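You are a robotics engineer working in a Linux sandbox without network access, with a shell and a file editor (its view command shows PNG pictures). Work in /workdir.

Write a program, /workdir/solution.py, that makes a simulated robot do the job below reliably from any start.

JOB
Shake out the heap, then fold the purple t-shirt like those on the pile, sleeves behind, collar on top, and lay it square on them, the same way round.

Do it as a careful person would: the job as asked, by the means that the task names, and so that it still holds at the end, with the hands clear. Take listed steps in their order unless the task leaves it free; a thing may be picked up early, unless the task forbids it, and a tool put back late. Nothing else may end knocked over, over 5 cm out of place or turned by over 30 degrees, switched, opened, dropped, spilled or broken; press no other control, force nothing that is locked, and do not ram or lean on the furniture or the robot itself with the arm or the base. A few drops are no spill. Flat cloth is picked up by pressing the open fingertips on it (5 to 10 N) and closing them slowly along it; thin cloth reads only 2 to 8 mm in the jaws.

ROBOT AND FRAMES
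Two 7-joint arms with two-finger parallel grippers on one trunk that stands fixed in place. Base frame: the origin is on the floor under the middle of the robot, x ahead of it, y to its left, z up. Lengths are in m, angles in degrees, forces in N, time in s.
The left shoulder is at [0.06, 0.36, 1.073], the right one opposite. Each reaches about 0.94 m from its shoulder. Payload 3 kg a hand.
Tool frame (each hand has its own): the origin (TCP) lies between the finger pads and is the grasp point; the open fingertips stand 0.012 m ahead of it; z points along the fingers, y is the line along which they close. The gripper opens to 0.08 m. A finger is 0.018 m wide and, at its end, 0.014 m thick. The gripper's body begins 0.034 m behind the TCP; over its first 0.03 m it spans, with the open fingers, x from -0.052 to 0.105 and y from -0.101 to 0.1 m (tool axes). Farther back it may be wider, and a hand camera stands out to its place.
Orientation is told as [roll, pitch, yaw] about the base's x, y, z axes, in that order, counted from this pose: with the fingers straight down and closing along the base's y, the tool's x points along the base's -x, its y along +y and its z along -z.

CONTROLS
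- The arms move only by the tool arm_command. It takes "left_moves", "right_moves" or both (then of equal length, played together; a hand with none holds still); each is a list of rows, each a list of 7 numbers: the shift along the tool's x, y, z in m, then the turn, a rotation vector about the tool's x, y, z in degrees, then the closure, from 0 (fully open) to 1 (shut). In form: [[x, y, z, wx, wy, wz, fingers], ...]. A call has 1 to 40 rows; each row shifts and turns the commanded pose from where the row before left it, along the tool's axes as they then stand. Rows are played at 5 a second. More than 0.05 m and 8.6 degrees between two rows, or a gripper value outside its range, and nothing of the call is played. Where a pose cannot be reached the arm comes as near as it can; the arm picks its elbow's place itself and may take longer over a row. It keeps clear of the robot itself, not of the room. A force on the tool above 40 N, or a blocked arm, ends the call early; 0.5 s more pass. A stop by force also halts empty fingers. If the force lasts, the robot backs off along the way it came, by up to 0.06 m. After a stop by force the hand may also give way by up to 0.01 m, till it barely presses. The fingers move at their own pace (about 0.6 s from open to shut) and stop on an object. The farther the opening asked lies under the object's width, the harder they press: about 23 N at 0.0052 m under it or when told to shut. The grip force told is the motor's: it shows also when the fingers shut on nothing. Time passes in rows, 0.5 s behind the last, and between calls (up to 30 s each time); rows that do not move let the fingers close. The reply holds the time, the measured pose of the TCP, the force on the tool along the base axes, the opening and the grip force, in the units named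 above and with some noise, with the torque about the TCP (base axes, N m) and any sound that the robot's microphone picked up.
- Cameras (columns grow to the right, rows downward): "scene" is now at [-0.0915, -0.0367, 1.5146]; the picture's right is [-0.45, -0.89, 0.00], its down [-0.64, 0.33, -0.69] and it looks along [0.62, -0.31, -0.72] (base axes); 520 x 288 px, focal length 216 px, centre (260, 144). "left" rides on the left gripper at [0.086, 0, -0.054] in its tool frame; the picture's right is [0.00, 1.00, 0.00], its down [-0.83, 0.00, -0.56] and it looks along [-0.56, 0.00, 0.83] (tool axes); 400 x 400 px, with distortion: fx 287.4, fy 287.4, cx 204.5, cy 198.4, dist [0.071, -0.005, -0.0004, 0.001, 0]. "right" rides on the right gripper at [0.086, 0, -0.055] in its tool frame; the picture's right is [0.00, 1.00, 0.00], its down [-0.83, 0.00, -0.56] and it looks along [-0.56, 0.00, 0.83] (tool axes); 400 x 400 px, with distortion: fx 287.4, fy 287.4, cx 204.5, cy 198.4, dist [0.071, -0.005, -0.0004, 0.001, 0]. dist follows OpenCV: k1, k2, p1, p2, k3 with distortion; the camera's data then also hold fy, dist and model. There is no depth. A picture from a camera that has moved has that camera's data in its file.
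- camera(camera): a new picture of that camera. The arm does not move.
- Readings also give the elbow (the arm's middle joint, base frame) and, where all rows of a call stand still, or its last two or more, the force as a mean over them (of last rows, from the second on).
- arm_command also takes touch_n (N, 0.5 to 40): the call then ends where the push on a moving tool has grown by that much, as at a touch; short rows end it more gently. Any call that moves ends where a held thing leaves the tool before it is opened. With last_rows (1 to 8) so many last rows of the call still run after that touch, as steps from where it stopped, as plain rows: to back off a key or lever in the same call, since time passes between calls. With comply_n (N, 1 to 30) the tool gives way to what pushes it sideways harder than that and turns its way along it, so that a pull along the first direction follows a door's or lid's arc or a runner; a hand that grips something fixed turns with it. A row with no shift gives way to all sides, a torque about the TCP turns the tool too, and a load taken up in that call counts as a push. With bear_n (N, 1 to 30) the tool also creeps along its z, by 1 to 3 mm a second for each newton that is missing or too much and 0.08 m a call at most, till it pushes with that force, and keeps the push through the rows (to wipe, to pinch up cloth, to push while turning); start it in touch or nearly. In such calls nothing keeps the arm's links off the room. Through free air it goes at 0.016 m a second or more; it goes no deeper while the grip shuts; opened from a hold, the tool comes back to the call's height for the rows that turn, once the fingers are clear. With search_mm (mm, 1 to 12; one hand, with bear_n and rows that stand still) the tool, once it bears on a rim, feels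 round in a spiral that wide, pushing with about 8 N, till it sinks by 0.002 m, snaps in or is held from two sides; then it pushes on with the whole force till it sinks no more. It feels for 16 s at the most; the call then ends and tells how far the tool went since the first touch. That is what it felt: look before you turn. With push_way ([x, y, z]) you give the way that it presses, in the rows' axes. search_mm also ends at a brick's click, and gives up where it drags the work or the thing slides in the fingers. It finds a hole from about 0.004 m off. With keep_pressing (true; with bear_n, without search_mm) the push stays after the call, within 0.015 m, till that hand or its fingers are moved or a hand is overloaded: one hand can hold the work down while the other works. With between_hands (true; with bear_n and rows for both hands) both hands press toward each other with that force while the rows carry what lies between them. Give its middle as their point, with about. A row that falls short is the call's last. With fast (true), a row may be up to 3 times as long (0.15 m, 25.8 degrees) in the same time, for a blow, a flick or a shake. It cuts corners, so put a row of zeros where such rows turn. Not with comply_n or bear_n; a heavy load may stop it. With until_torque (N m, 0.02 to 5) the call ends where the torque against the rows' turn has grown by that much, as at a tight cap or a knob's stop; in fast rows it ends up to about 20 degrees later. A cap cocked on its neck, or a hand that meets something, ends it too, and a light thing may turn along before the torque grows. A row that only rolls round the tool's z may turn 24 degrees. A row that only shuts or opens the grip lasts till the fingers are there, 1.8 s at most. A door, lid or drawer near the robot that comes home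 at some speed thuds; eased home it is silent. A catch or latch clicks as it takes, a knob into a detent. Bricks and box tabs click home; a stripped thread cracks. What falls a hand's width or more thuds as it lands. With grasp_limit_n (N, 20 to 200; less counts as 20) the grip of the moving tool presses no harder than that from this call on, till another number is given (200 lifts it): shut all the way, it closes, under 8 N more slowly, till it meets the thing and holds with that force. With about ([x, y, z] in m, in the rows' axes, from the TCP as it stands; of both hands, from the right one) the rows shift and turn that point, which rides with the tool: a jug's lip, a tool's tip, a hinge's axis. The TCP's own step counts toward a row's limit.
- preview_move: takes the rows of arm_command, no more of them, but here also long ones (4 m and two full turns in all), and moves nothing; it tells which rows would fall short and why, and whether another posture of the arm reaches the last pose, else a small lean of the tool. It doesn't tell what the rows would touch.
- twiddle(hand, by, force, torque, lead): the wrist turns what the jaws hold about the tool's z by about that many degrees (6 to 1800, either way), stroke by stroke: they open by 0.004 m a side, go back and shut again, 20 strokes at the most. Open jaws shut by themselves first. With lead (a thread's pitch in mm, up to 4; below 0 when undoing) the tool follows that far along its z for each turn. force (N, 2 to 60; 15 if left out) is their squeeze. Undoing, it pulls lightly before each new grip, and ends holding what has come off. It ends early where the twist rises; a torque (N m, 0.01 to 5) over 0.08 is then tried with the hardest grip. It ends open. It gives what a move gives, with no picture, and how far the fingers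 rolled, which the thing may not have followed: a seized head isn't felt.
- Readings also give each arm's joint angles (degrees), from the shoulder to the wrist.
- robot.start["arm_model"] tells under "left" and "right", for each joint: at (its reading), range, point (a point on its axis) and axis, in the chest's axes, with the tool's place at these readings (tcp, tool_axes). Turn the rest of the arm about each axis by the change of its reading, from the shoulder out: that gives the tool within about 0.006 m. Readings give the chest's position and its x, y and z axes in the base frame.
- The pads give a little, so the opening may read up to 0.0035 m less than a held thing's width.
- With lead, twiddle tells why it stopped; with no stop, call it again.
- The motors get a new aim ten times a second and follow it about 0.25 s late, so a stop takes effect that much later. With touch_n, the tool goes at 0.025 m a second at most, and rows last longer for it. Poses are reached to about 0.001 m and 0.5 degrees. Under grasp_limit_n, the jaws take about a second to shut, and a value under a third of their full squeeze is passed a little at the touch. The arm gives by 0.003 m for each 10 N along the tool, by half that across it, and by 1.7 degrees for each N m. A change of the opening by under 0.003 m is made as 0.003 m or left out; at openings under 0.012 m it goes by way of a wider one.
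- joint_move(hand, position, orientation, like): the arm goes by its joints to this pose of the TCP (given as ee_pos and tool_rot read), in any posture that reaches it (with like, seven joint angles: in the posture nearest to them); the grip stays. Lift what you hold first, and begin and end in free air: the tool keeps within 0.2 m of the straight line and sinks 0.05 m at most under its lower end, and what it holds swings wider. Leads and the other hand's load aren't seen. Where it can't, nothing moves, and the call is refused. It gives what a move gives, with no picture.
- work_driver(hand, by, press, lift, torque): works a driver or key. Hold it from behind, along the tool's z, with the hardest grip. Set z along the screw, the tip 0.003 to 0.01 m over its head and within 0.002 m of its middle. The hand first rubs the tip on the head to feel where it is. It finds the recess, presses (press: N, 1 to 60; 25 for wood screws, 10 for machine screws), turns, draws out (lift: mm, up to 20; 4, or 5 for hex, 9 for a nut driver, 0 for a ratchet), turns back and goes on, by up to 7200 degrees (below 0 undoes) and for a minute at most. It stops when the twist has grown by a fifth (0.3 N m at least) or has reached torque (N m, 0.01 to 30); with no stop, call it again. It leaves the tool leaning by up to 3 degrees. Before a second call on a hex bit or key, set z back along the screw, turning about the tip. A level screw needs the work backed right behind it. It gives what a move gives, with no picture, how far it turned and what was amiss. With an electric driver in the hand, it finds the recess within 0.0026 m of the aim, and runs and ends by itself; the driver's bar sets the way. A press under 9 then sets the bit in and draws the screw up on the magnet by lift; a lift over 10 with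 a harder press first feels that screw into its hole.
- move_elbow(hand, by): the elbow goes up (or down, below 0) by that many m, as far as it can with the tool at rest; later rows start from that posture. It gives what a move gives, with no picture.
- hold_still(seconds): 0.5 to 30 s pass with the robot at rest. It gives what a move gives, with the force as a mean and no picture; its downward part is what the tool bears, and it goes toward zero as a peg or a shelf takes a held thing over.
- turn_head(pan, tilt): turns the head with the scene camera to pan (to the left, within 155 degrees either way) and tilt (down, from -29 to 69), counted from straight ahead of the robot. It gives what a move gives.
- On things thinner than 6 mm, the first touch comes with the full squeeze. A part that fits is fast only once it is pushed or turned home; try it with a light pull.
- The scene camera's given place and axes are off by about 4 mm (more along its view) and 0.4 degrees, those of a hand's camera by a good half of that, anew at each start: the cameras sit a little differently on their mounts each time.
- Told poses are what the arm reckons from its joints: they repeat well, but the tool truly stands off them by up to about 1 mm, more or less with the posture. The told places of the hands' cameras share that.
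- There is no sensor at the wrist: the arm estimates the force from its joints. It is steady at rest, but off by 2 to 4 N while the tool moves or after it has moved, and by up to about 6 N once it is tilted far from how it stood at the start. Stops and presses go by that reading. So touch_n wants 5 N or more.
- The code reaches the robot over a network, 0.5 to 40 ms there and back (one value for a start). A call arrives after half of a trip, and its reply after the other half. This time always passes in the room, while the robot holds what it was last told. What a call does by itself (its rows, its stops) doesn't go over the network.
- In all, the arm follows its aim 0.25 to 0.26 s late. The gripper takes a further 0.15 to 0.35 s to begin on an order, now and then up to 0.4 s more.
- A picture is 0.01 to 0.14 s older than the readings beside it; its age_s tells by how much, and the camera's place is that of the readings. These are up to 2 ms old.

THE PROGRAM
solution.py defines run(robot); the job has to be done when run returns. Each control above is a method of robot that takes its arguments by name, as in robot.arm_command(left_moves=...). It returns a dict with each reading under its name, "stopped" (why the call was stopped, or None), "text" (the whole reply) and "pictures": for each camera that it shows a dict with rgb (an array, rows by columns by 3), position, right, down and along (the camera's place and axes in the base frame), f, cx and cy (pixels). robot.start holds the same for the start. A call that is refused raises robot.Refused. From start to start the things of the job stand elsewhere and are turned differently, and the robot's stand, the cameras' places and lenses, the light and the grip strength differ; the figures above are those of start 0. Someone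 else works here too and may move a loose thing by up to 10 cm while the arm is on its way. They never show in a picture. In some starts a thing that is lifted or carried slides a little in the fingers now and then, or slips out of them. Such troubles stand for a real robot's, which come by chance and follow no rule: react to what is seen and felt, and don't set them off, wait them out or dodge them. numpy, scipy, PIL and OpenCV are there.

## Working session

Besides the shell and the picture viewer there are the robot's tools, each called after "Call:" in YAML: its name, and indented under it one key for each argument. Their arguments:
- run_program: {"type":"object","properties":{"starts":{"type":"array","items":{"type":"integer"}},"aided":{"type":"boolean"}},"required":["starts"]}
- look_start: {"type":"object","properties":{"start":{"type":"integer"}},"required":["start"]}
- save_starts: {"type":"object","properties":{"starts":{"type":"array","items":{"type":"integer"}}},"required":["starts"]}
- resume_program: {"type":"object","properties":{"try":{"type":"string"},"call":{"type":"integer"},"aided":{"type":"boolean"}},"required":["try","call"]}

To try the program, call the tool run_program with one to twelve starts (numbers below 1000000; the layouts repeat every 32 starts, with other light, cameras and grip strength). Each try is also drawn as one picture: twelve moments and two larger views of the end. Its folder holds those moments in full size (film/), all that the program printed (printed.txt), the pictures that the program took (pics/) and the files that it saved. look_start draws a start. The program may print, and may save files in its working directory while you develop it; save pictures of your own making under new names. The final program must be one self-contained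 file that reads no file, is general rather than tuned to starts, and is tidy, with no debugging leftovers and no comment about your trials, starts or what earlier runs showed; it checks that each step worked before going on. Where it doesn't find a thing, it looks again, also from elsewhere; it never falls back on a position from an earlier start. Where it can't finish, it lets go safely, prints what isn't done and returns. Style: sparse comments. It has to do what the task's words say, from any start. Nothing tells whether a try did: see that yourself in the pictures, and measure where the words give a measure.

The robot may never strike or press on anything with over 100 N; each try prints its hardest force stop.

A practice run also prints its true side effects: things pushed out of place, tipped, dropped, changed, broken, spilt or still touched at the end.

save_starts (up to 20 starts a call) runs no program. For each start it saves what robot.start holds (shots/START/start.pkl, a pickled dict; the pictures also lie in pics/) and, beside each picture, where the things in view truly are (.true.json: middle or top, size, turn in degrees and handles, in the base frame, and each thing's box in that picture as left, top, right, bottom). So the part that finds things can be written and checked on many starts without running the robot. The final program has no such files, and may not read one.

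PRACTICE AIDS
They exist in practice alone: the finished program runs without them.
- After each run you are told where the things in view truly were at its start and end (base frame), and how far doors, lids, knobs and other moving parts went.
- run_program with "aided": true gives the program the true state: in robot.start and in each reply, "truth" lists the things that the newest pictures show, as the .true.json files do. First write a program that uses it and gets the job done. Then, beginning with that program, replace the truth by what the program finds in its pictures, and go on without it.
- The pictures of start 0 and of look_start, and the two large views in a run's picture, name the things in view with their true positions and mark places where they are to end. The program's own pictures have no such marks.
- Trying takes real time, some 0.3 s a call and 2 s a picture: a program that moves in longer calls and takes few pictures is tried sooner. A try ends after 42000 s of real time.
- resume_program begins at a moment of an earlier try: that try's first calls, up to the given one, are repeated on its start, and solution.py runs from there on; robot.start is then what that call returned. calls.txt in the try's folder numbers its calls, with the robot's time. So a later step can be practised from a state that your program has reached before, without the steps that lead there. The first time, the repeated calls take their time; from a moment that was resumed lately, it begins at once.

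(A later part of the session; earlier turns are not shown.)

```bash
cd /workdir && sed -n 271,520p dev/job.py
```

```text
    def spread(self, span, widest):
        """Holds the shirt up, shakes it and draws it taut."""
        low = min(self.pos(h)[2] for h in HANDS)
        jolts = [self.pair(0.1, 0.32, height, span) | {"speed": 0.6, "ease": 0} for height in (0.64, 0.74)]
        self.path({h: (self.pos(h) + UP * 0.12,) for h in HANDS if self.pos(h)[2] < low + 0.05} | {"ease": 0.2},
                  self.pair(0.1, 0.32, 0.74, span), *jolts, {"rows": 2})
        self.raise_elbows()
        while True:
            self.check(*HANDS)
            mask = cloth(upright(self.look("scene"), self.pos("left"), self.pos("right")))
            sag = np.argmax(mask[:, 265:285].any(1)) * CELL
            pull = (self.force("left") - self.force("right"))[:2] @ self.table.axes[1] / 2
            dbg("spread", span, sag, pull)  #D
            if sag < 0.014 or pull > 3.0 or span > widest - 0.005:
                return Hang(mask, span)
            span = min(span + np.clip(0.7 * sag, 0.015, 0.04), widest)
            self.path(self.pair(0.1, 0.32, 0.74, span) | {"speed": 0.15, "rows": 3})

    def watch(self, hand, goal):
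        """Lets go with this hand and looks at a place with its camera."""
        self.release(hand, rise=0.04)
        heading = np.clip(azimuth(hand, goal), -35, 35)
        self.move(**{hand: self.pose(hand, at(goal - 0.05 * way(heading), self.top + 0.3), heading, -12) + (0.0,)})
        return self.view(hand)

    def take_corner(self, hand, hang, sideways):
        """Trails the shirt onto the table and moves one hand over to a corner that hangs free."""
        span, (along, depth) = hang.span, hang.corner(sideways)
        expected = unit([1, -sideways]) @ self.table.axes
        across = np.clip(0.3 - 0.08 * SIDE[hand] - along, max(span / 2 - 0.08, 0.2), span / 2 + 0.1)
        self.path(self.pair(-0.03, max(across, 0.28), depth + 0.1, span),
                  self.pair(-0.03, max(across, 0.28), depth - 0.03, span) | {"speed": 0.25},
                  self.pair(0.33, across, max(depth - 0.2, 0.15), span, 10) | {"speed": 0.25})
        goal = self.table.place([0.06, across + along])
        tip, inward = best_corner(self.watch(hand, goal), lambda p, inward, sharp:
                                  0.06 * sharp + 0.06 * inward @ expected - np.linalg.norm(p - goal, axis=1) / 2 - 0.4 * p[:, 0])
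        point = tip + 0.02 * inward
        point += self.table.axes[0] * max(0.015 - self.table.local(point)[0], 0)
        self.pinch({hand: (point, np.clip(bearing(inward), -45, 45), 45)})
        span = np.hypot(depth, along - SIDE[hand] * span / 2) - 0.025
        return self.spread(span - 0.01, min(span + 0.08, 0.8))

    def take_shoulder(self, hang):
        """Lays the shirt toward the robot, so that its far layer is on top, and takes the shoulder of that layer."""
        span, depth, across = hang.span, hang.corner()[1], hang.span / 2 - 0.04
        self.path(self.pair(0.33, across, depth + 0.05, span) | {"speed": 0.3},
                  self.pair(0.0, across, 0.17, span, 0) | {"speed": 0.22})
        goal = self.table.place([0.27, 0.43])
        tip, inward = best_corner(self.watch("right", goal), lambda p, inward, sharp:
                                  -abs(self.table.local(p) - [0.33, 0.43]) @ [0.2, 1] - 0.05 * (inward[:, 0] > 0))
        self.pinch({"right": (tip + 0.02 * inward, 115, 15)}, opening=0.05)
        return self.spread(0.6, 0.67)

    def hang_by_tails(self, fewest):
        """Shakes the shirt and takes its lowest end until it hangs at full length; the left hand takes the last one."""
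        if not 0.001 < self.width("right") < 0.025:
            self.pick_up()
            fewest = 0
        length = self.shake()
        for count in range(3):
            if length > 0.745 and count >= fewest:
                break
            self.take_tail("right", length)
            length = self.shake()
        self.take_tail("left", length)
        return self.spread(min(self.span() + 0.04, 0.75), 0.8)

    def open_out(self):
        hang = self.hang_by_tails(1)
        for _ in range(7):
            hold = hang.hold()
            dbg("hold", hold)  #D
            if hold == "hem and shoulder":
                return
            if hold == "tangle":
                break
            if hold == "hem and far cuff":
                hang = self.take_shoulder(hang)
            elif hold == "cuff and far hem":
                hang = self.take_corner("right", hang, 0.2)
            else:
                hang = self.take_corner("left", hang, -0.8 if hold == "cuffs" else 0.0)
        raise Trouble("the shirt did not open out")


class Job(Opening):
    def lay_out(self, hem):
        """Draws the shirt over the table's front edge until it lies flat; the left hand holds it hem from its middle."""
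        depth = next(d for d in np.arange(0.37, 0.2, -0.005)
                     if np.linalg.norm(self.table.place([d, self.hem_line]) - SHOULDER["left"][:2]) < 0.845)
        shirt = Frame(self.table.place([depth - FOLD, self.hem_line + 0.005]), self.table.heading + 5)
        held = {"left": (hem, 0.015), "right": (FOLD, 0.01 + np.sqrt(self.span() ** 2 - (hem - FOLD) ** 2))}

        def leg(back, height, farthest, **pace):
            return {h: self.pose(h, at(shirt.place([min(u - back, farthest), v]), self.top + height), shirt.heading - 75 * SIDE[h])
                    for h, (u, v) in held.items()} | pace

        self.path(leg(0, 0.58, -0.28, speed=0.3), leg(0, 0.24, -0.28, speed=0.3),
                  leg(0.07, 0.14, FOLD + 0.015, speed=0.2, ease=0.3), leg(0, 0.025, FOLD, speed=0.15))
        self.check(*HANDS)
        self.release(*HANDS)
        return Frame(shirt.place([0.02, 0]), shirt.heading)

    def inspect(self, guess):
        """Looks at the laid shirt: its frame, its inner points in that, whether the print shows, and how far it is off flat."""
        sheet = self.overview()
        mask = ndimage.binary_fill_holes(cloth(sheet))
        body = RIM[(RIM[:, 0] < 0.1) & (RIM[:, 0] > -0.28)]
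        shirt, misses = fit_pattern(sheet, mask, guess, body)
        outline = shirt.local(sheet.outline(mask))
        crease = np.array([outline[abs(outline[:, 1] - v) < 0.02, 0].max(initial=0) for v in np.arange(0.1, 0.65, 0.1)])
        printed = (abs(shirt.local(sheet.points(sheet.seen & ~purple(sheet.rgb))) - [-0.02, 0.43]) < [0.1, 0.11]).all(1).sum()
        dbg("flat", guess, shirt, np.percentile(abs(misses), [50, 90, 100]), crease, printed)  #D
        mark(shirt.place(RIM), 1)  #D
        error = max(np.percentile(abs(misses), 90), np.abs(crease - FOLD).max() - 0.005)
        return shirt, shirt.local(sheet.points(ndimage.distance_transform_edt(mask) * CELL > 0.016)), printed > 60, error

    def turn_over(self, shirt, inner):
        """Lifts the shirt by the near fold line and lays it on its other face, which folds that side in."""
        line = inner[abs(inner[:, 0] + FOLD) < 0.004, 1]
        if len(line) == 0 or np.ptp(line) < 0.5:
            raise Trouble("the shirt lies crumpled")
        self.pinch({"left": (shirt.place([-FOLD, line.min()]), shirt.heading - 90, 0),
                    "right": (shirt.place([-FOLD, line.max() - 0.004]), shirt.heading + 90, 0, -6)}, opening=0.045)
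        self.spread(self.span() - 0.005, 0.66)
        return self.lay_out(FOLD)

    def fold_side(self, shirt, inner):
        """Draws the shirt nearer by its near side and folds that in, with its sleeve."""
        on_table = inner[(self.table.local(shirt.place(inner)) > [0.03, 0.02]).all(1) & (inner[:, 0] > -0.31)]
        held = {h: on_table[np.argmin((on_table - corner) @ unit(inward) + 0.3 * np.linalg.norm(on_table - corner, axis=1))]
                for h, corner, inward in (("left", HEM * [-1, 1], [1, 1]), ("right", CUFF * [-1, 1], [1, -0.2]))}
        line = np.median([inner[abs(inner[:, 1] - v) < 0.02, 0].max() for v in np.arange(0.3, 0.6, 0.05)]) + 0.016 - 2 * FOLD
        dbg("side", held, line)  #D
        tilts = {"left": -24, "right": 0}
        self.pinch({h: (shirt.place(held[h]), shirt.heading - 80 * SIDE[h], 0, tilts[h]) for h in HANDS}, opening=0.04)
        shirt = Frame(self.table.place([0.015 - line, 0.075]), self.table.heading)

        def leg(outward, upward, height, short=0.0, **pace):
            roll = Rot.from_rotvec([0, 15, 0], degrees=True).as_matrix()
            return {h: (at(shirt.place([line + outward * (u - line) - short, v]), self.top + height + upward * abs(u - line)),
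                        roll @ aim(shirt.heading - 80 * SIDE[h], tilts[h])) for h, (u, v) in held.items()} | pace

        self.path({h: (self.pos(h) + UP * 0.02,) for h in HANDS} | {"speed": 0.1}, leg(1, 0, 0.035, -0.01, speed=0.12),
                  leg(0.6, 0.6, 0.02, speed=0.2, ease=0.2), leg(0, 0.88, 0.005, 0.01, speed=0.2, ease=0),
                  leg(-0.6, 0.5, 0.015, 0.025, speed=0.15, ease=0), leg(-1, 0, 0.03, 0.03, speed=0.12, ease=0.3))
        self.check(*HANDS)
        self.release(*HANDS)
        return Frame(shirt.place([line + FOLD, 0]), shirt.heading)

    def end_corners(self, sheet, shirt, end, inset=0.02):
        """Points just inside the near and the far corner at the hem's end (-1) or the collar's (1)."""
        inner = shirt.local(sheet.points(ndimage.distance_transform_edt(ndimage.binary_fill_holes(cloth(sheet))) * CELL > inset))
        inner = inner[abs(inner[:, 0]) < 0.16]
        if not len(inner):
            raise Trouble("the shirt is not where it was laid")
        return {h: inner[np.argmax(inner @ [-SIDE[h], end])] for h in HANDS}

    def take_end(self, corners, heading, thickness):
        self.pinch({h: (corners[h], heading + 6 - 64 * SIDE[h], 0, 15 - 3 * SIDE[h]) for h in HANDS}, 0.04, thickness)
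        return {h: (self.pos(h) + UP * 0.03,) for h in HANDS} | {"speed": 0.1, "ease": 0.2}

    def abreast(self, frame, span, along, height, tilt=26, floor=0.0, **pace):
        """Both hands on a line across the strip, the left one at its near edge."""
        return {h: self.pose(h, at(frame.place([-SIDE[h] * span / 2, along]), self.top + height), frame.heading + 5 - 65 * SIDE[h], tilt, floor)
                for h in HANDS} | {"speed": 0.16, "ease": 0.2} | pace

    def collar_end(self, shirt):
        sheet = from_above(self.look("scene"), self.top + 0.006)
        snap(sheet)  #D
        points = shirt.local(sheet.points(cloth(sheet)))
        return np.percentile(points[abs(points[:, 0]) < 0.1, 1], 99.8)

    def fold_across(self, shirt):
        """Draws the strip to the left by its hem and lays the hem on the shoulders."""
        sheet = self.overview(height=0.008, swing=35)
        hem, shoulders = (self.end_corners(sheet, shirt, end, 0.013) for end in (-1, 1))
        dbg("strip", hem, shoulders)  #D
        lift = self.take_end({h: shirt.place(hem[h]) for h in HANDS}, shirt.heading, 0.006)
        span = self.span() + 0.034
        strip = Frame(shirt.place([0, shirt.local(self.table.place([0.16, 0.075]))[1]]), shirt.heading)
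        self.path(lift, self.abreast(strip, span, -0.01, 0.14), self.abreast(strip, span, -0.11, 0.39, 32, ease=0.5))
        self.check(*HANDS)
        collar = np.clip(self.collar_end(strip), 0.29, 0.45)
        dbg("drawn", collar)  #D
        self.path(*[self.abreast(strip, span, collar - back, height, 24) for back, height in ((0.37, 0.3), (0.2, 0.17), (0.075, 0.035))])
        self.release(*HANDS)
        return strip

    def double_back(self, strip, skew=-18):
        """Begins to roll the packet over: draws it left by its fold and lays that on the collar's end."""
        sheet = self.overview(0.12, 0.5, 0.012, 35)
        fold = self.end_corners(sheet, strip, -1, 0.014)
        dbg("packet", fold, self.end_corners(sheet, strip, 1, 0.014))  #D
        lift = self.take_end({h: strip.place(fold[h]) for h in HANDS}, strip.heading, 0.011)
        span = self.span()
        self.path(lift, self.abreast(strip, span, -0.03, 0.12), self.abreast(strip, span, -0.115, 0.19, 30, ease=0.5))
        self.check(*HANDS)
        collar = np.clip(self.collar_end(strip), 0.06, 0.18)
        dbg("drawn", collar)  #D
        ahead = Frame(strip.place([0, collar]), strip.heading + skew)
        self.path(self.abreast(Frame(strip.origin, strip.heading + skew / 2), span, collar - 0.12, 0.14), self.abreast(ahead, span, -0.005, 0.045, 22))
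        self.release(*HANDS)
        return ahead

    def roll_on(self, ahead, rise=0.04):
        sheet = self.overview(0.1, 0.48, 0.015, 35)
        fold = self.end_corners(sheet, ahead, 1, 0.014)
        dbg("doubled", fold)  #D
        lift = self.take_end({h: ahead.place(fold[h]) for h in HANDS}, ahead.heading, 0.018)
        span = self.span()
        self.path(lift, self.abreast(ahead, span, 0.04, 0.07 + rise), self.abreast(ahead, span, 0.2, 0.11 + rise))
        self.look("scene")  #D
        self.path(self.abreast(ahead, span, 0.3, 0.08 + rise, 22, rise + 0.01), self.abreast(ahead, span, 0.35, 0.03 + rise, 18, rise + 0.01, ease=0.6))
        self.release(*HANDS)

    def make_strip(self):
        """Ends with the shirt face down, both sides and sleeves folded onto its back."""
        self.open_out()
        shirt, inner, printed, error = self.inspect(self.lay_out(HEM[0] - 0.015))
        for count in range(4):
            shirt, inner, printed, error = self.inspect(self.turn_over(shirt, inner))
            if not printed and error < 0.025:
                return self.fold_side(shirt, inner)
            if error > 0.08:
                break
        raise Trouble("the shirt would not lie flat")


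def run(robot):
    job = Job(robot)
    job.survey()
    try:
        job.park_pile()
        for attempt in range(3):
            try:
                shirt = job.make_strip()
                break
            except Trouble as trouble:
                print("again:", trouble)
                if job.state["time"] > 130: raise
                job.release("left", rise=0.02)
        job.fold_across(shirt)
        job.stack(shirt)
        job.topped = True
        job.return_pile()
    except Trouble as trouble:
        print("not done:", trouble)
        job.look("scene")
```

```bash
cd /workdir && cat dev/vis.py dev/shirt.py dev/pile.py dev/dbg.py dev/x4.py; ls runs/023*/ runs/023*/*
```

```text
class Sheet:
    """A picture redrawn on a plane: cell (row, column) lies at origin + (row * rows + column * columns) * CELL."""

    def __init__(self, pic, origin, rows, columns, size):
        self.origin, self.axes = np.asarray(origin, float), np.array([rows, columns], float)
        cells = np.moveaxis(np.indices([int(s / CELL) for s in size]), 0, -1)
        self.uv = project(pic, self.place(cells)).astype(np.float32)
        self.rgb = self.draw(pic["rgb"])
        self.seen = self.draw(clear_view(pic).astype(np.uint8) * 255) > 250

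    def draw(self, image):
        return cv2.remap(image, self.uv[..., 0], self.uv[..., 1], cv2.INTER_LINEAR)

    def place(self, cells):
        return self.origin + np.asarray(cells) * CELL @ self.axes

    def cell(self, points):
        points = np.asarray(points, float)
        n = points.shape[-1]
        return (points - self.origin[:n]) @ self.axes[:, :n].T / CELL

    def points(self, mask):
        return self.place(np.argwhere(mask))

    def outline(self, mask):
        contours = cv2.findContours(mask.astype(np.uint8), cv2.RETR_EXTERNAL, cv2.CHAIN_APPROX_NONE)[0]
        return self.place(max(contours, key=len)[:, 0, ::-1])

    def sample(self, image, points):
        return ndimage.map_coordinates(image.astype(np.float32), np.moveaxis(self.cell(points), -1, 0), order=1, mode="nearest")


def clear_view(pic):
    seen = np.ones(pic["rgb"].shape[:2], np.uint8)
    seen[:3], seen[-3:], seen[:, :3], seen[:, -3:] = 0, 0, 0, 0
    for corners in pic.get("fingers", ()):
        cv2.fillConvexPoly(seen, cv2.convexHull(project(pic, corners).astype(np.int32)), 0)
    return seen > 0


def finger_corners(p, R, width):
    shape = np.array([(x, y, z) for x in (-0.012, 0.012) for z, ys in ((0.015, (-0.003, 0.017)), (-0.036, (0.003, 0.04)))
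                      for y in ys]) + [0, width / 2, 0]
    return [p + (shape * [1, s, 1]) @ R.T for s in (1, -1)]


def from_above(pic, z):
    return Sheet(pic, [1.15, 0.45, z], [-1, 0, 0], [0, -1, 0], (0.9, 1.6))


def fit_box(points):
    """Middle, heading of the long side (away from the robot) and (length, width) of the tightest rectangle."""
    middle, size, angle = cv2.minAreaRect((np.asarray(points)[:, :2] * 1000).astype(np.float32))
    if size[0] < size[1]:
        size, angle = size[::-1], angle + 90
    return np.array(middle) / 1000, (angle + 90) % 180 - 90, np.array(size) / 1000


def find_table(pic, z):
    """Front left corner of the table and the heading of its left edge."""
    sheet = from_above(pic, z)
    tone = cv2.GaussianBlur(np.log(sheet.rgb.astype(np.float32) + 20), (0, 0), 1.5)
    step = np.hypot(*np.gradient(tone, axis=(0, 1))).max(-1)
    plain = ndimage.binary_erosion(sheet.seen & (step < 0.036), iterations=8)
    labels, count = ndimage.label(plain)
    ahead = sheet.place(np.moveaxis(np.indices(plain.shape), 0, -1))
    inner = labels[plain & (ahead[..., 0] > 0.52) & (ahead[..., 1] < 0.1) & ~purple(sheet.rgb)]
    if len(inner) < 1000:
        return None
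    top = labels == np.argmax(np.bincount(inner))
    border = top & ~ndimage.binary_erosion(top) & ndimage.binary_erosion(sheet.seen, iterations=14)
    normals = np.stack(np.gradient(ndimage.gaussian_filter(top.astype(np.float32), 3)), -1)[border]
    rim = sheet.points(border)[:, :2]
    best = None
    for heading in np.arange(-15, 15.1, 0.25):
        votes, corner = [], np.zeros(2)
        for outward in (way(heading + 180), way(heading + 90)):
            facing = normals @ outward > 0.9 * np.linalg.norm(normals, axis=1)
            counts, edges = np.histogram(rim[facing] @ outward, np.arange(-1, 1, CELL))
            counts = ndimage.gaussian_filter1d(counts.astype(float), 1.0)
            votes.append(counts.max())
            corner += outward * (edges[np.argmax(counts)] + 11 * CELL)
        if best is None or sum(votes) > sum(best[0]):
            best = votes, corner, heading
    return best[1:] if min(best[0]) > 10 else None


def find_pile(pic, z, topped=False):
    """Middle, heading and (length, width) of the pile, which is topped once the purple shirt lies on it."""
    sheet = from_above(pic, z)
    r, g, b = np.moveaxis(np.log(cv2.GaussianBlur(sheet.rgb, (0, 0), 1.0).astype(np.float32) + 8), -1, 0)
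    yellow = g - b
    wood = np.percentile(yellow[sheet.seen & ~purple(sheet.rgb)], 35)
    mask = sheet.seen & (yellow > wood + 0.36) & (r - g < 0.5 * yellow) & (r > g - 0.1) & (g > np.median(g[sheet.seen]) - 0.4)
    if topped:
        mask = ndimage.binary_closing(mask | sheet.seen & purple(sheet.rgb), iterations=3)
    mask = largest(ndimage.binary_opening(ndimage.binary_fill_holes(mask), iterations=3))
    if mask.sum() * CELL ** 2 < 0.04:
        return None
    middle, heading, size = fit_box(sheet.outline(mask))
    return Frame(middle, heading), size


# The flat shirt, as (across from its middle line, up from its hem).
HEM, CUFF, NECK = np.array([0.233, 0.0]), np.array([0.345, 0.522]), np.array([0.074, 0.672])
HALF = np.array([HEM, (0.233, 0.395), (0.275, 0.378), CUFF, (0.088, 0.654), NECK, (0.04, 0.652)])
PATTERN = np.vstack([HALF, HALF[::-1] * [-1, 1]])
RIM = np.vstack([np.linspace(p, q, int(np.linalg.norm(q - p) / 0.02), endpoint=False)
                 for p, q in zip(PATTERN, np.roll(PATTERN, -1, 0))])
FOLD = 0.138


def upright(pic, a, b):
    """The picture on the upright plane through a and b; columns run from a toward b."""
    along = unit(at(b - a, 0))
    return Sheet(pic, (a + b) / 2 - 0.55 * along, -UP, along, (0.9, 1.1))


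def cloth(sheet):
    mask = largest(ndimage.binary_opening(purple(sheet.rgb) & sheet.seen, iterations=2))
    if mask.sum() * CELL ** 2 < 0.003:
        raise Trouble("the shirt is not in view")
    return mask


def best_corner(sheet, merit):
    """The point of the shirt's outline, and the way inward there, that merit(points, inward, sharpness) likes best."""
    mask = ndimage.binary_fill_holes(cloth(sheet))
    points = sheet.outline(mask)[:, :2]
    points = points[sheet.sample(ndimage.binary_erosion(sheet.seen, iterations=6), points) > 0.5]
    if not len(points):
        raise Trouble("no edge of the shirt is in view")
    soft = cv2.GaussianBlur(mask.astype(np.float32), (0, 0), 0.016 / CELL)
    inward = np.stack([sheet.sample(g, points) for g in np.gradient(soft)], -1) @ sheet.axes[:, :2]
    inward /= np.linalg.norm(inward, axis=1, keepdims=True) + 1e-9
    best = np.argmax(merit(points, inward, 2 - 4 * sheet.sample(soft, points)))
    return points[best], inward[best]


class Hang:
    """The outline of a shirt that hangs taut between the hands, as (right of their middle, below them)."""

    def __init__(self, mask, span):
        self.points, self.span = np.argwhere(ndimage.binary_fill_holes(mask))[:, ::-1] * CELL - [0.55, 0], span

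    def corner(self, sideways=0.0):
        return self.points[np.argmax(self.points @ [sideways, 1])]

    def depth(self, from_left):
        return self.points[abs(self.points[:, 0] + self.span / 2 - from_left) < 0.005, 1].max(initial=0)

    def hold(self):
        """What the left and the right hand have hold of."""
        along, depth = self.corner()
        area = len(self.points) * CELL ** 2
        foot = np.ptp(self.points[self.points[:, 1] > depth - 0.08, 0])
        left, right = self.depth(0.12), self.depth(self.span - 0.12)
        dbg("hang", self.span, along, depth, area, foot, self.depth(0.05), left, right)  #D
        if 0.495 < depth < 0.58 and foot > 0.33 and area > 0.19:
            return "cuffs"
        if self.span > 0.67 and 0.345 < depth < 0.49 and area > 0.14:
            if left < 0.2:
                return "hem and far cuff"
            if right < 0.19:
                return "cuff and far hem"
        if 0.5 < self.span < 0.68 and depth > 0.44 and along > -0.02 and foot < 0.27 and area > 0.18:
            return "hem and shoulder" if depth < 0.58 and self.depth(0.06) > 0.33 else "pleated side"
        return "tangle"


def fit_pattern(sheet, mask, guess, rim):
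    """The frame near guess that puts these pattern points on the outline, and each one's distance outside it."""
    outside = (ndimage.distance_transform_edt(~mask) - ndimage.distance_transform_edt(mask)) * CELL

    def frame(v):
        return Frame(guess.origin + v[:2], guess.heading + 100 * v[2])

    def misses(v):
        return sheet.sample(outside, frame(v).place(rim))

    fits = [optimize.least_squares(misses, [x, y, 0], bounds=(-0.14, 0.14), loss="cauchy", f_scale=0.005, max_nfev=30)
            for x in (-0.02, 0.02) for y in (-0.03, 0.02, 0.07)]
    best = min(fits, key=lambda fit: fit.cost)
    return frame(best.x), best.fun


def pushed(pile, arcs):
    """Where the pile lies after these pushes, each (direction from its heading, length, degrees of turn a metre)."""
    for direction, length, bend in arcs:
        turn = length * bend
        pile = Frame(pile.origin + length * np.sinc(turn / 360) * way(pile.heading + direction + turn / 2), pile.heading + turn)
    return pile


def offset(pile, goal):
    return at(pile.origin - goal.origin, 0.003 * wrap(pile.heading - goal.heading))


def plan_pushes(pile, goal, directions):
    """The arcs in these directions that bring the pile nearest to goal, and how near that is."""
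    def arcs(v):
        return [(direction, length, 1000 * bend) for direction, (length, bend) in zip(directions, v.reshape(-1, 2))]

    n = len(directions)
    fit = optimize.least_squares(lambda v: np.r_[offset(pushed(pile, arcs(v)), goal), 0.02 * v], [0.05, 0.0] * n,
                                 bounds=([0, -0.16] * n, [0.4, 0.16] * n))
    return arcs(fit.x), np.linalg.norm(fit.fun)


import sys, time
LOG = open("trace.txt", "w")
def _f(x):
    if isinstance(x, Frame): return "Frame(%s,%.1f)" % (_f(x.origin), x.heading)
    if isinstance(x, dict): return "{" + ",".join("%s:%s" % (k, _f(v)) for k, v in x.items()) + "}"
    if isinstance(x, (list, tuple, np.ndarray)): return "[" + ",".join(map(_f, x)) + "]"
    return "%.4g" % round(x, 4) if isinstance(x, (float, np.floating)) else str(x)
def dbg(*a):
    print("#", *map(_f, a), file=LOG, flush=True)
LAST = []
def snap(sheet):
    im = sheet.rgb[..., ::-1].copy(); im[~sheet.seen] //= 3
    LAST[:] = [sheet, im, "v%03d.jpg" % CALLS[0]]
    cv2.imwrite(LAST[2], im, [cv2.IMWRITE_JPEG_QUALITY, 95])
def mark(points, r=4):
    if not LAST: return
    for c in LAST[0].cell(np.array(points)[:, :2]): cv2.circle(LAST[1], (int(c[1]), int(c[0])), r, (0, 255, 0) if r > 1 else (0, 0, 255), 1)
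    cv2.imwrite(LAST[2], LAST[1], [cv2.IMWRITE_JPEG_QUALITY, 95])
_note = Arms.note
CALLS = [0]
def _noted(self, reply):
    _note(self, reply); CALLS[0] += 1
    f, names = sys._getframe(1), []
    while f and f.f_code.co_name != "run":
        if f.f_code.co_name not in ("play", "path", "move", "<listcomp>"): names.append(f.f_code.co_name)
        f = f.f_back
    s = self.state
    if reply.get("pictures") and names[0] == "look":
        print("%d %.1f %s %s" % (CALLS[0], s["time"], "<".join(names[:3]), list(reply["pictures"])), file=LOG)
        for x in reply.get("truth", []):
            if "purple" in x["name"]: print("    T", _f(x.get("own_corners")), _f(x.get("neck")), x.get("lies_open"), file=LOG)
            if "folded" in x["name"] and set(names) & {"see_pile", "stack", "return_pile"}: print("    P", x["name"][7], x["centre"], x["yaw"] + 90, file=LOG)
    else:
        print("%d %.1f %s" % (CALLS[0], s["time"], "<".join(names[:3])), time.strftime("%H:%M:%S"), reply.get("stopped") or "", file=LOG)
        for h in HANDS:
            print("    " + h[0], _f(s[h + "_ee_pos"]), _f(np.round(s[h + "_tool_rot"])), "F", _f(s[h + "_contact_force"]), "w", s[h + "_width"], s[h + "_grip_force"], "e", _f(np.round(s[h + "_elbow"], 2)), "q", _f(np.round(s[h + "_joint angles"])), file=LOG)
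        for l in s["text"].split("\n"):
            if l and not l.startswith(("left_", "right_", "chest", "head", "time", "taken", "left joints allow", "right joints allow", "stopped")): print("    !", l, file=LOG)
    LOG.flush()
    return reply
Arms.note = _noted


def setup(robot):
    job = Job(robot)
    job.top, job.table = 0.7487, Frame([0.4569, 0.1022], -2.5)
    job.home, job.size = Frame([0.6746, -0.6748], 9.7), np.array([0.3449, 0.2737])
    job.pile, job.ledge, job.topped = Frame([0.6941, -0.829], 3.4), dict.fromkeys((-90, 0, 90, 180), 0.0), False
    job.hem_line = max(0.035, job.table.local([0.7, 0.12])[1])
    play = job.play
    def soft(*a, **k):
        try: return play(*a, **k)
        except Trouble as e:
            print(CALLS[0], e)
            if job.width('left') > 0.02: raise
    job.play = soft
    job.check = lambda *h: None
    return job


def run(robot):
    job = setup(robot)
    shirt, inner, printed, error = job.inspect(Frame([0.749, 0.0771], -0.1))
    shirt = job.fold_side(shirt, inner)
    ahead = job.double_back(job.fold_across(shirt), -6)
    job.roll_on(ahead, 0.0)
    job.overview(0.1, 0.48, 0.012)
runs/023_start2/calls.txt
runs/023_start2/film.png
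runs/023_start2/printed.txt
runs/023_start2/solution.py
runs/023_start2/trace.txt
runs/023_start2/v004.jpg
runs/023_start2/v013.jpg
runs/023_start2/v018.jpg
runs/023_start2/v024.jpg
runs/023_start2/v029.jpg
runs/023_start2/v034.jpg
runs/023_start2/v045.jpg

runs/023_start2/:
calls.txt
film
film.png
pics
printed.txt
solution.py
trace.txt
v004.jpg
v013.jpg
v018.jpg
v024.jpg
v029.jpg
v034.jpg
v045.jpg

runs/023_start2/film:
00_183s.png
01_194s.png
02_205s.png
03_205s.png
04_216s.png
05_216s.png
06_229s.png
07_241s.png
08_256s.png
09_256s.png
10_260s.png
11_272s.png

runs/023_start2/pics:
134_right.json
134_right.png
137_left.json
137_left.png
138_right.json
138_right.png
148_left.json
148_left.png
149_right.json
149_right.png
155_scene.json
155_scene.png
161_left.json
161_left.png
162_right.json
162_right.png
167_scene.json
167_scene.png
171_left.json
171_left.png
172_right.json
172_right.png
178_scene.json
178_scene.png
183_left.json
183_left.png
184_right.json
184_right.png
```

```bash
cd /workdir && python3 -c "
import cv2
import numpy as np
ims=[]
for n in ('v024','v034','v045'):
    im=cv2.imread('runs/023_start2/%s.jpg'%n)
    im=im[150:400,130:480]
    im=cv2.resize(im,None,fx=2,fy=2,interpolation=cv2.INTER_CUBIC)
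    for i in range(0,im.shape[1],50): im[::10,i]=0
    for i in range(0,im.shape[0],50): im[i,::10]=0
    ims.append(im)
a=np.hstack(ims[1:])
r=[cv2.resize(cv2.imread('runs/023_start2/pics/%s.png'%n),(466,466)) for n in ('183_left','184_right')]
s=cv2.resize(cv2.imread('runs/023_start2/pics/178_scene.png')[:,100:388],(468,466))
cv2.imwrite('pics/m.png',np.vstack([a,np.hstack(r+[s])]))
"
```

```text
(no output)
```

View /workdir/pics/m.png

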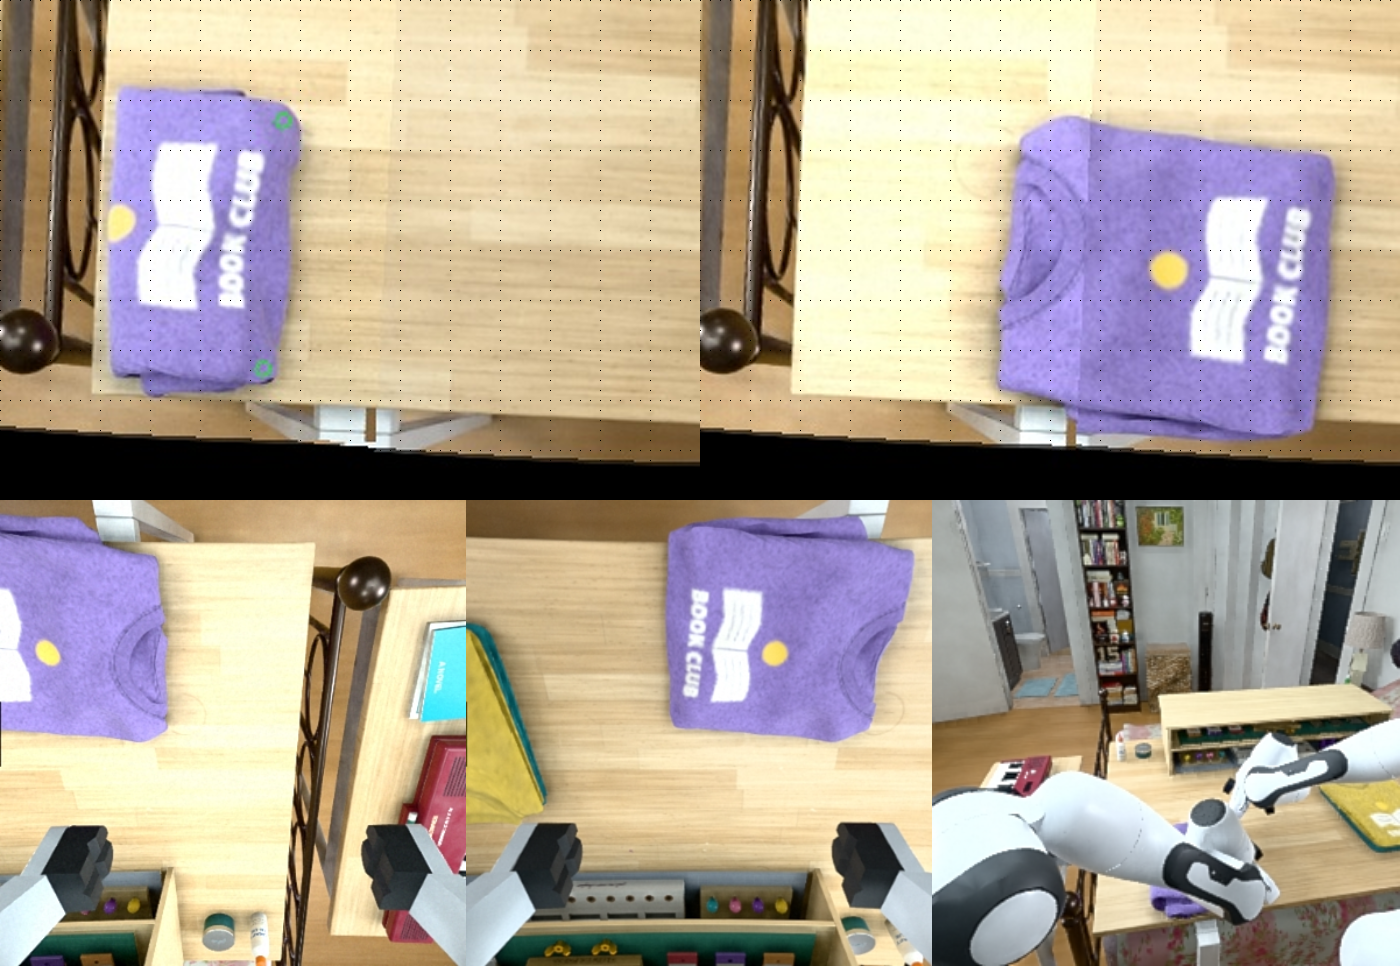

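View /workdir/runs/023_start2/film.png

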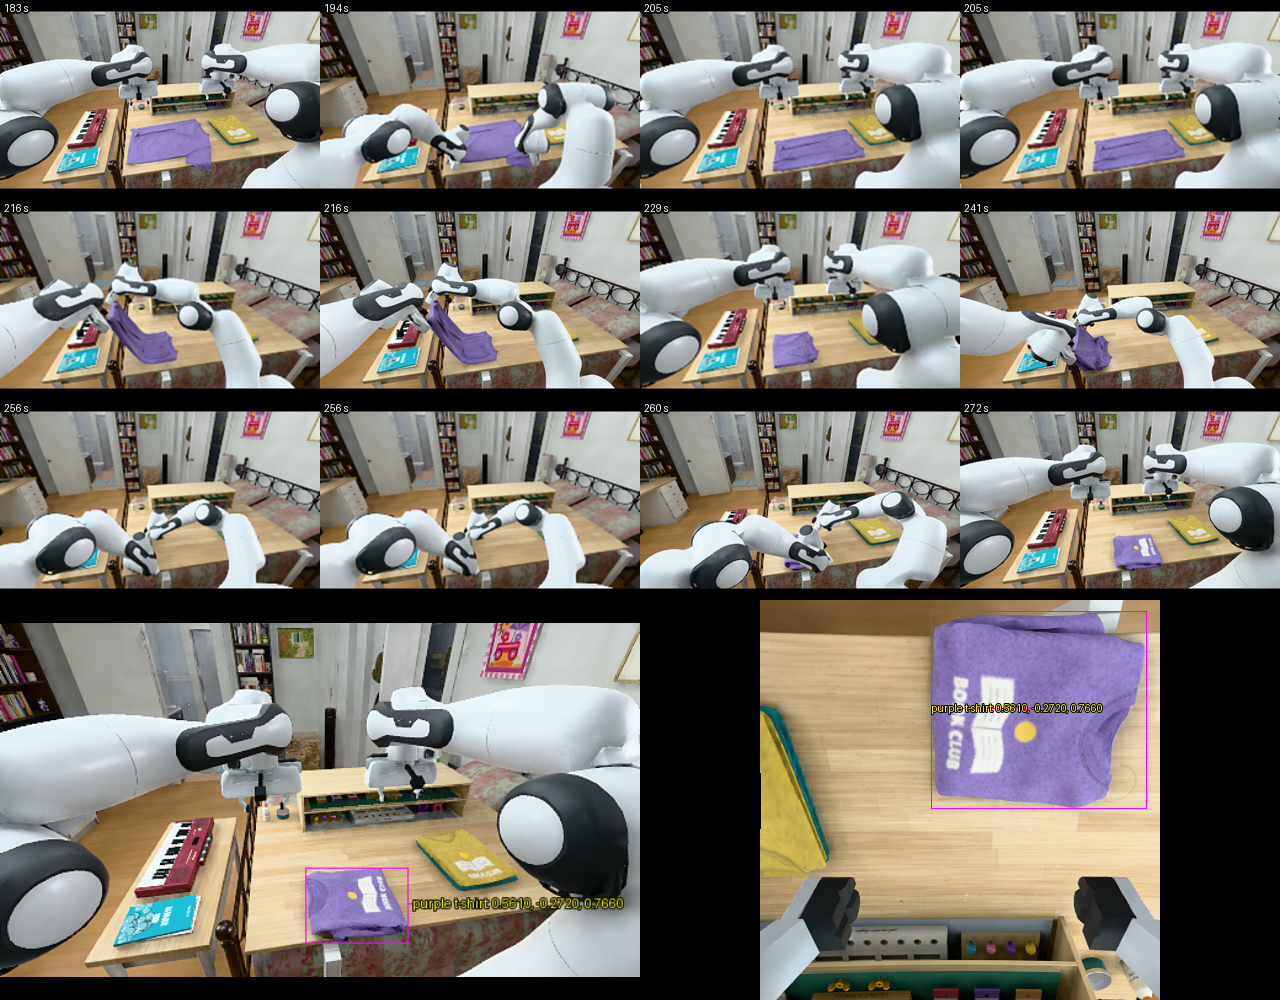

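```bash
cd /workdir && cat story.py tr.py && python3 story.py 6 018_1 && grep -E "^#|^[0-9]+ " runs/018_start1/trace.txt | cut -c1-130 | grep -vE "look<|raise_elb" | head -120; cat runs/018_start1/printed.txt
```

```text
from hang import *
def story(run,lo=0,hi=999,skip=('take_tail','pick_up','see_pile','shake','survey')):
    S=states(run); ims=[]
    for s,n in zip(S,S[1:]+[{'where':''}]):
        if not max(lo,14)<=s['call']<=hi or any(k in s['where'] for k in skip): continue
        f=run+'/v%03d.jpg'%s['call']; im=None
        if 'spread' in s['where'] and 'spread' not in n['where']:
            sh=upright(load(s['file']),s['l'],s['r']); im=np.clip(sh.rgb[:350,50:500,::-1]*1.5,0,255).astype(np.uint8).copy()
            if s['T'] is not None:
                for k,c in enumerate(sh.cell(s['T'])): cv2.putText(im,'HHCCN'[k],(int(c[1])-54,int(c[0])+5),0,0.7,(0,200,0),2)
        elif os.path.exists(f): im=cv2.imread(f)[80:430,130:580].copy()
        if im is not None:
            cv2.putText(im,run.split('start')[1]+' %d'%s['call'],(3,340),0,0.8,(0,0,255),2); ims.append(im)
    return ims
if __name__=='__main__':
    cols=int(sys.argv[1]); ims=[]
    for a in sys.argv[2:]:
        a=a.split(':'); ims+=story(glob.glob('runs/%s_*start%s'%tuple(a[0].split('_')))[0],*map(int,a[1:]))
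    mont(ims,'pics/m.png',cols,min(1.3,1800/450/cols))
import sys,re,glob
for a in sys.argv[1:]:
    run,calls=a.split(':'); want=set()
    for c in calls.split(','):
        c=c.split('-'); want|=set(range(int(c[0]),int(c[-1])+1))
    on=False; print('==',run)
    for l in open(glob.glob('runs/%s_*start%s*'%tuple(run.split('_')))[0]+'/trace.txt'):
        if re.match(r'\d+ ',l): on=int(l.split()[0]) in want
        if on and not l.startswith(('    T','    ! stops')): print(l.rstrip().replace('the force on the tool passed its limit','').replace('out of reach, approached as far as the arm can','OOR').split('(the readings')[0][:210])
1 1.4 survey 
3 3.2 survey 
4 6.5 survey stopped in row 14 (left hand): the force on the tool changed by as much as was asked; the commanded pose now lies on 
6 7.8 survey 
7 8.9 survey 
# survey 0.7445 Frame([0.4589,0.1521],-1.8) Frame([0.7072,-0.5558],1.0) [0.3435,0.2727]
8 16.8 push<park_pile 
9 18.7 see_pile<push<park_pile 
# pile Frame([0.7131,-0.7675],2.2) Frame([0.7157,-0.7679],4.2) [0.344,0.2743]
11 20.6 overview<pick_up<hang_by_tails 
14 22.9 pick_up<hang_by_tails<open_out 
15 25.1 grip<pick_up<hang_by_tails 
16 30.6 shake<hang_by_tails<open_out 
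# length 0.436
18 34.5 take_tail<hang_by_tails<open_out 
19 37.2 take_tail<hang_by_tails<open_out 
21 39.6 pinch<take_tail<hang_by_tails 
22 42.3 grip<pinch<take_tail 
23 44.0 grip<squeeze<pinch 
24 49.3 shake<hang_by_tails<open_out 
# length 0.778
26 52.5 take_tail<hang_by_tails<open_out 
28 54.7 pinch<take_tail<hang_by_tails 
29 57.4 grip<pinch<take_tail 
30 61.4 spread<hang_by_tails<open_out 
# spread 0.6442 0.074 -0.2957
32 62.5 spread<hang_by_tails<open_out 
# spread 0.6842 0.032 1.249
34 63.7 spread<hang_by_tails<open_out 
# spread 0.7066 0.016 2.059
36 64.8 spread<hang_by_tails<open_out 
# spread 0.7216 0.008 3.006
# hang 0.7216 -0.232 0.354 0.1713 0.358 0.164 0.352 0.154
# hold cuff and far hem
38 68.7 take_corner<open_out<make_strip 
39 70.2 release<watch<take_corner 
40 72.0 watch<take_corner<open_out 
42 74.2 pinch<take_corner<open_out 
43 76.9 grip<pinch<take_corner 
44 78.6 grip<squeeze<pinch 
45 82.4 spread<take_corner<open_out 
# spread 0.4704 0.062 0.7702
47 83.5 spread<take_corner<open_out 
# spread 0.5104 0.038 0.3117
49 84.7 spread<take_corner<open_out 
# spread 0.537 0.024 0.5127
51 85.8 spread<take_corner<open_out 
# spread 0.5538 0.016 0.9777
53 86.9 spread<take_corner<open_out 
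# spread 0.5604 0.014 0.6748
# hang 0.5604 0.144 0.392 0.1242 0.174 0.104 0.112 0.392
# hold tangle
55 88.5 release 
56 93.1 shake<hang_by_tails<open_out 
# length 0.76
58 96.0 take_tail<hang_by_tails<open_out 
59 99.5 take_tail<hang_by_tails<open_out 
61 101.9 pinch<take_tail<hang_by_tails 
62 105.2 grip<pinch<take_tail 
63 110.5 shake<hang_by_tails<open_out 
# length 0.76
65 113.7 take_tail<hang_by_tails<open_out 
67 115.9 pinch<take_tail<hang_by_tails 
68 118.6 grip<pinch<take_tail 
69 120.3 grip<squeeze<pinch 
70 125.5 spread<hang_by_tails<open_out 
# spread 0.6278 0.108 0.0419
72 126.7 spread<hang_by_tails<open_out 
# spread 0.6678 0.074 1.063
74 127.8 spread<hang_by_tails<open_out 
# spread 0.7078 0.042 0.7599
76 129.1 spread<hang_by_tails<open_out 
# spread 0.7372 0.018 2.93
78 130.2 spread<hang_by_tails<open_out 
# spread 0.7522 0.012 3.06
# hang 0.7522 0.02 0.292 0.1216 0.368 0.096 0.208 0.104
# hold tangle
80 130.2 look ['scene']
again: the shirt did not open out
again: the shirt did not open out
not done: the shirt did not open out
```

View /workdir/pics/m.png

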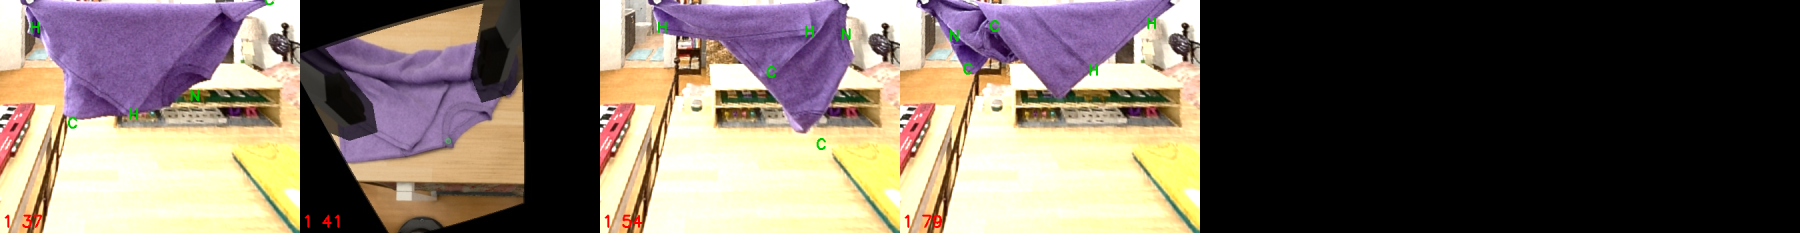

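```bash
cd /workdir && python3 story.py 5 018_3 018_7 018_4:0:75 && for s in 3 7 4; do echo == $s; grep -E "^# (length|hang|hold|flat)" runs/018_start$s/trace.txt | cut -c1-150; cat runs/018_start$s/printed.txt; done
```

```text
== 3
# length 0.328
# length 0.694
# length 0.678
# length 0.74
# hang 0.7431 0.13 0.254 0.0922 0.19 0.03 0.064 0.142
# hold tangle
# length 0.712
# length 0.74
# length 0.754
# hang 0.7854 0.028 0.344 0.1198 0.202 0.092 0.176 0.054
# hold tangle
again: the shirt did not open out
again: the shirt did not open out
not done: the shirt did not open out
== 7
# length 0.47
# length 0.802
# hang 0.7838 0.086 0.434 0.2057 0.342 0.158 0.28 0.122
# hold cuff and far hem
# hang 0.7065 0.162 0.49 0.222 0.436 0.036 0.458 0.33
# hold tangle
# length 0.742
# length 0.648
# length 0.828
# hang 0.7082 0.17 0.476 0.2267 0.454 0.058 0.454 0.09
# hold cuff and far hem
# hang 0.7473 0.116 0.434 0.1642 0.258 0.034 0.142 0.112
# hold hem and far cuff
# hang 0.6364 0.202 0.544 0.2472 0.452 0.064 0.48 0.544
# hold cuffs
# hang 0.7695 -0.084 0.41 0.1888 0.282 0.062 0.132 0.216
# hold hem and far cuff
# hang 0.615 0.18 0.608 0.3022 0.14 0.452 0.45 0.608
# hold pleated side
# hang 0.6058 -0.024 0.548 0.2582 0.432 0.5 0.526 0.456
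# hold cuffs
# hang 0.791 -0.046 0.356 0.1498 0.222 0.058 0.134 0.142
# hold hem and far cuff
again: the shirt did not open out
again: the shirt did not open out
not done: the shirt did not open out
== 4
# length 0.418
# length 0.656
# length 0.692
# length 0.65
# hang 0.6992 -0.218 0.358 0.1806 0.33 0.154 0.342 0.276
# hold tangle
# length 0.71
# length 0.75
# hang 0.7576 0.094 0.42 0.1982 0.356 0.152 0.292 0.09
# hold cuff and far hem
# hang 0.7114 0.1 0.5 0.2438 0.44 0.086 0.484 0.344
# hold cuffs
# hang 0.7924 -0.112 0.428 0.1852 0.284 0.048 0.126 0.168
# hold hem and far cuff
# hang 0.6 0.22 0.554 0.2895 0.166 0.43 0.432 0.536
# hold hem and shoulder
# flat Frame([0.7019,0.1168],7.2) Frame([0.6549,0.1034],3.7) [0.0049,0.0153,0.0393] [0.2279,0.2321,0.2377,0.237,0.2447,0.232] 2481
# flat Frame([0.7019,0.1168],7.2) Frame([0.7023,0.1185],5.0) [0.0027,0.0183,0.0231] [0.1441,0.1464,0.1492,0.1583,0.1654,0.1809] 0
# flat Frame([0.7019,0.1168],7.2) Frame([0.7011,0.1132],5.4) [0.0037,0.021,0.025] [0.1484,0.1541,0.1584,0.1605,0.1686,0.1782] 1531
# flat Frame([0.7019,0.1168],7.2) Frame([0.6832,0.108],8.3) [0.0033,0.0125,0.0169] [0.1569,0.1559,0.1568,0.1549,0.1581,0.1635] 0
again: the shirt did not open out
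not done: the pile is not back in its place
```

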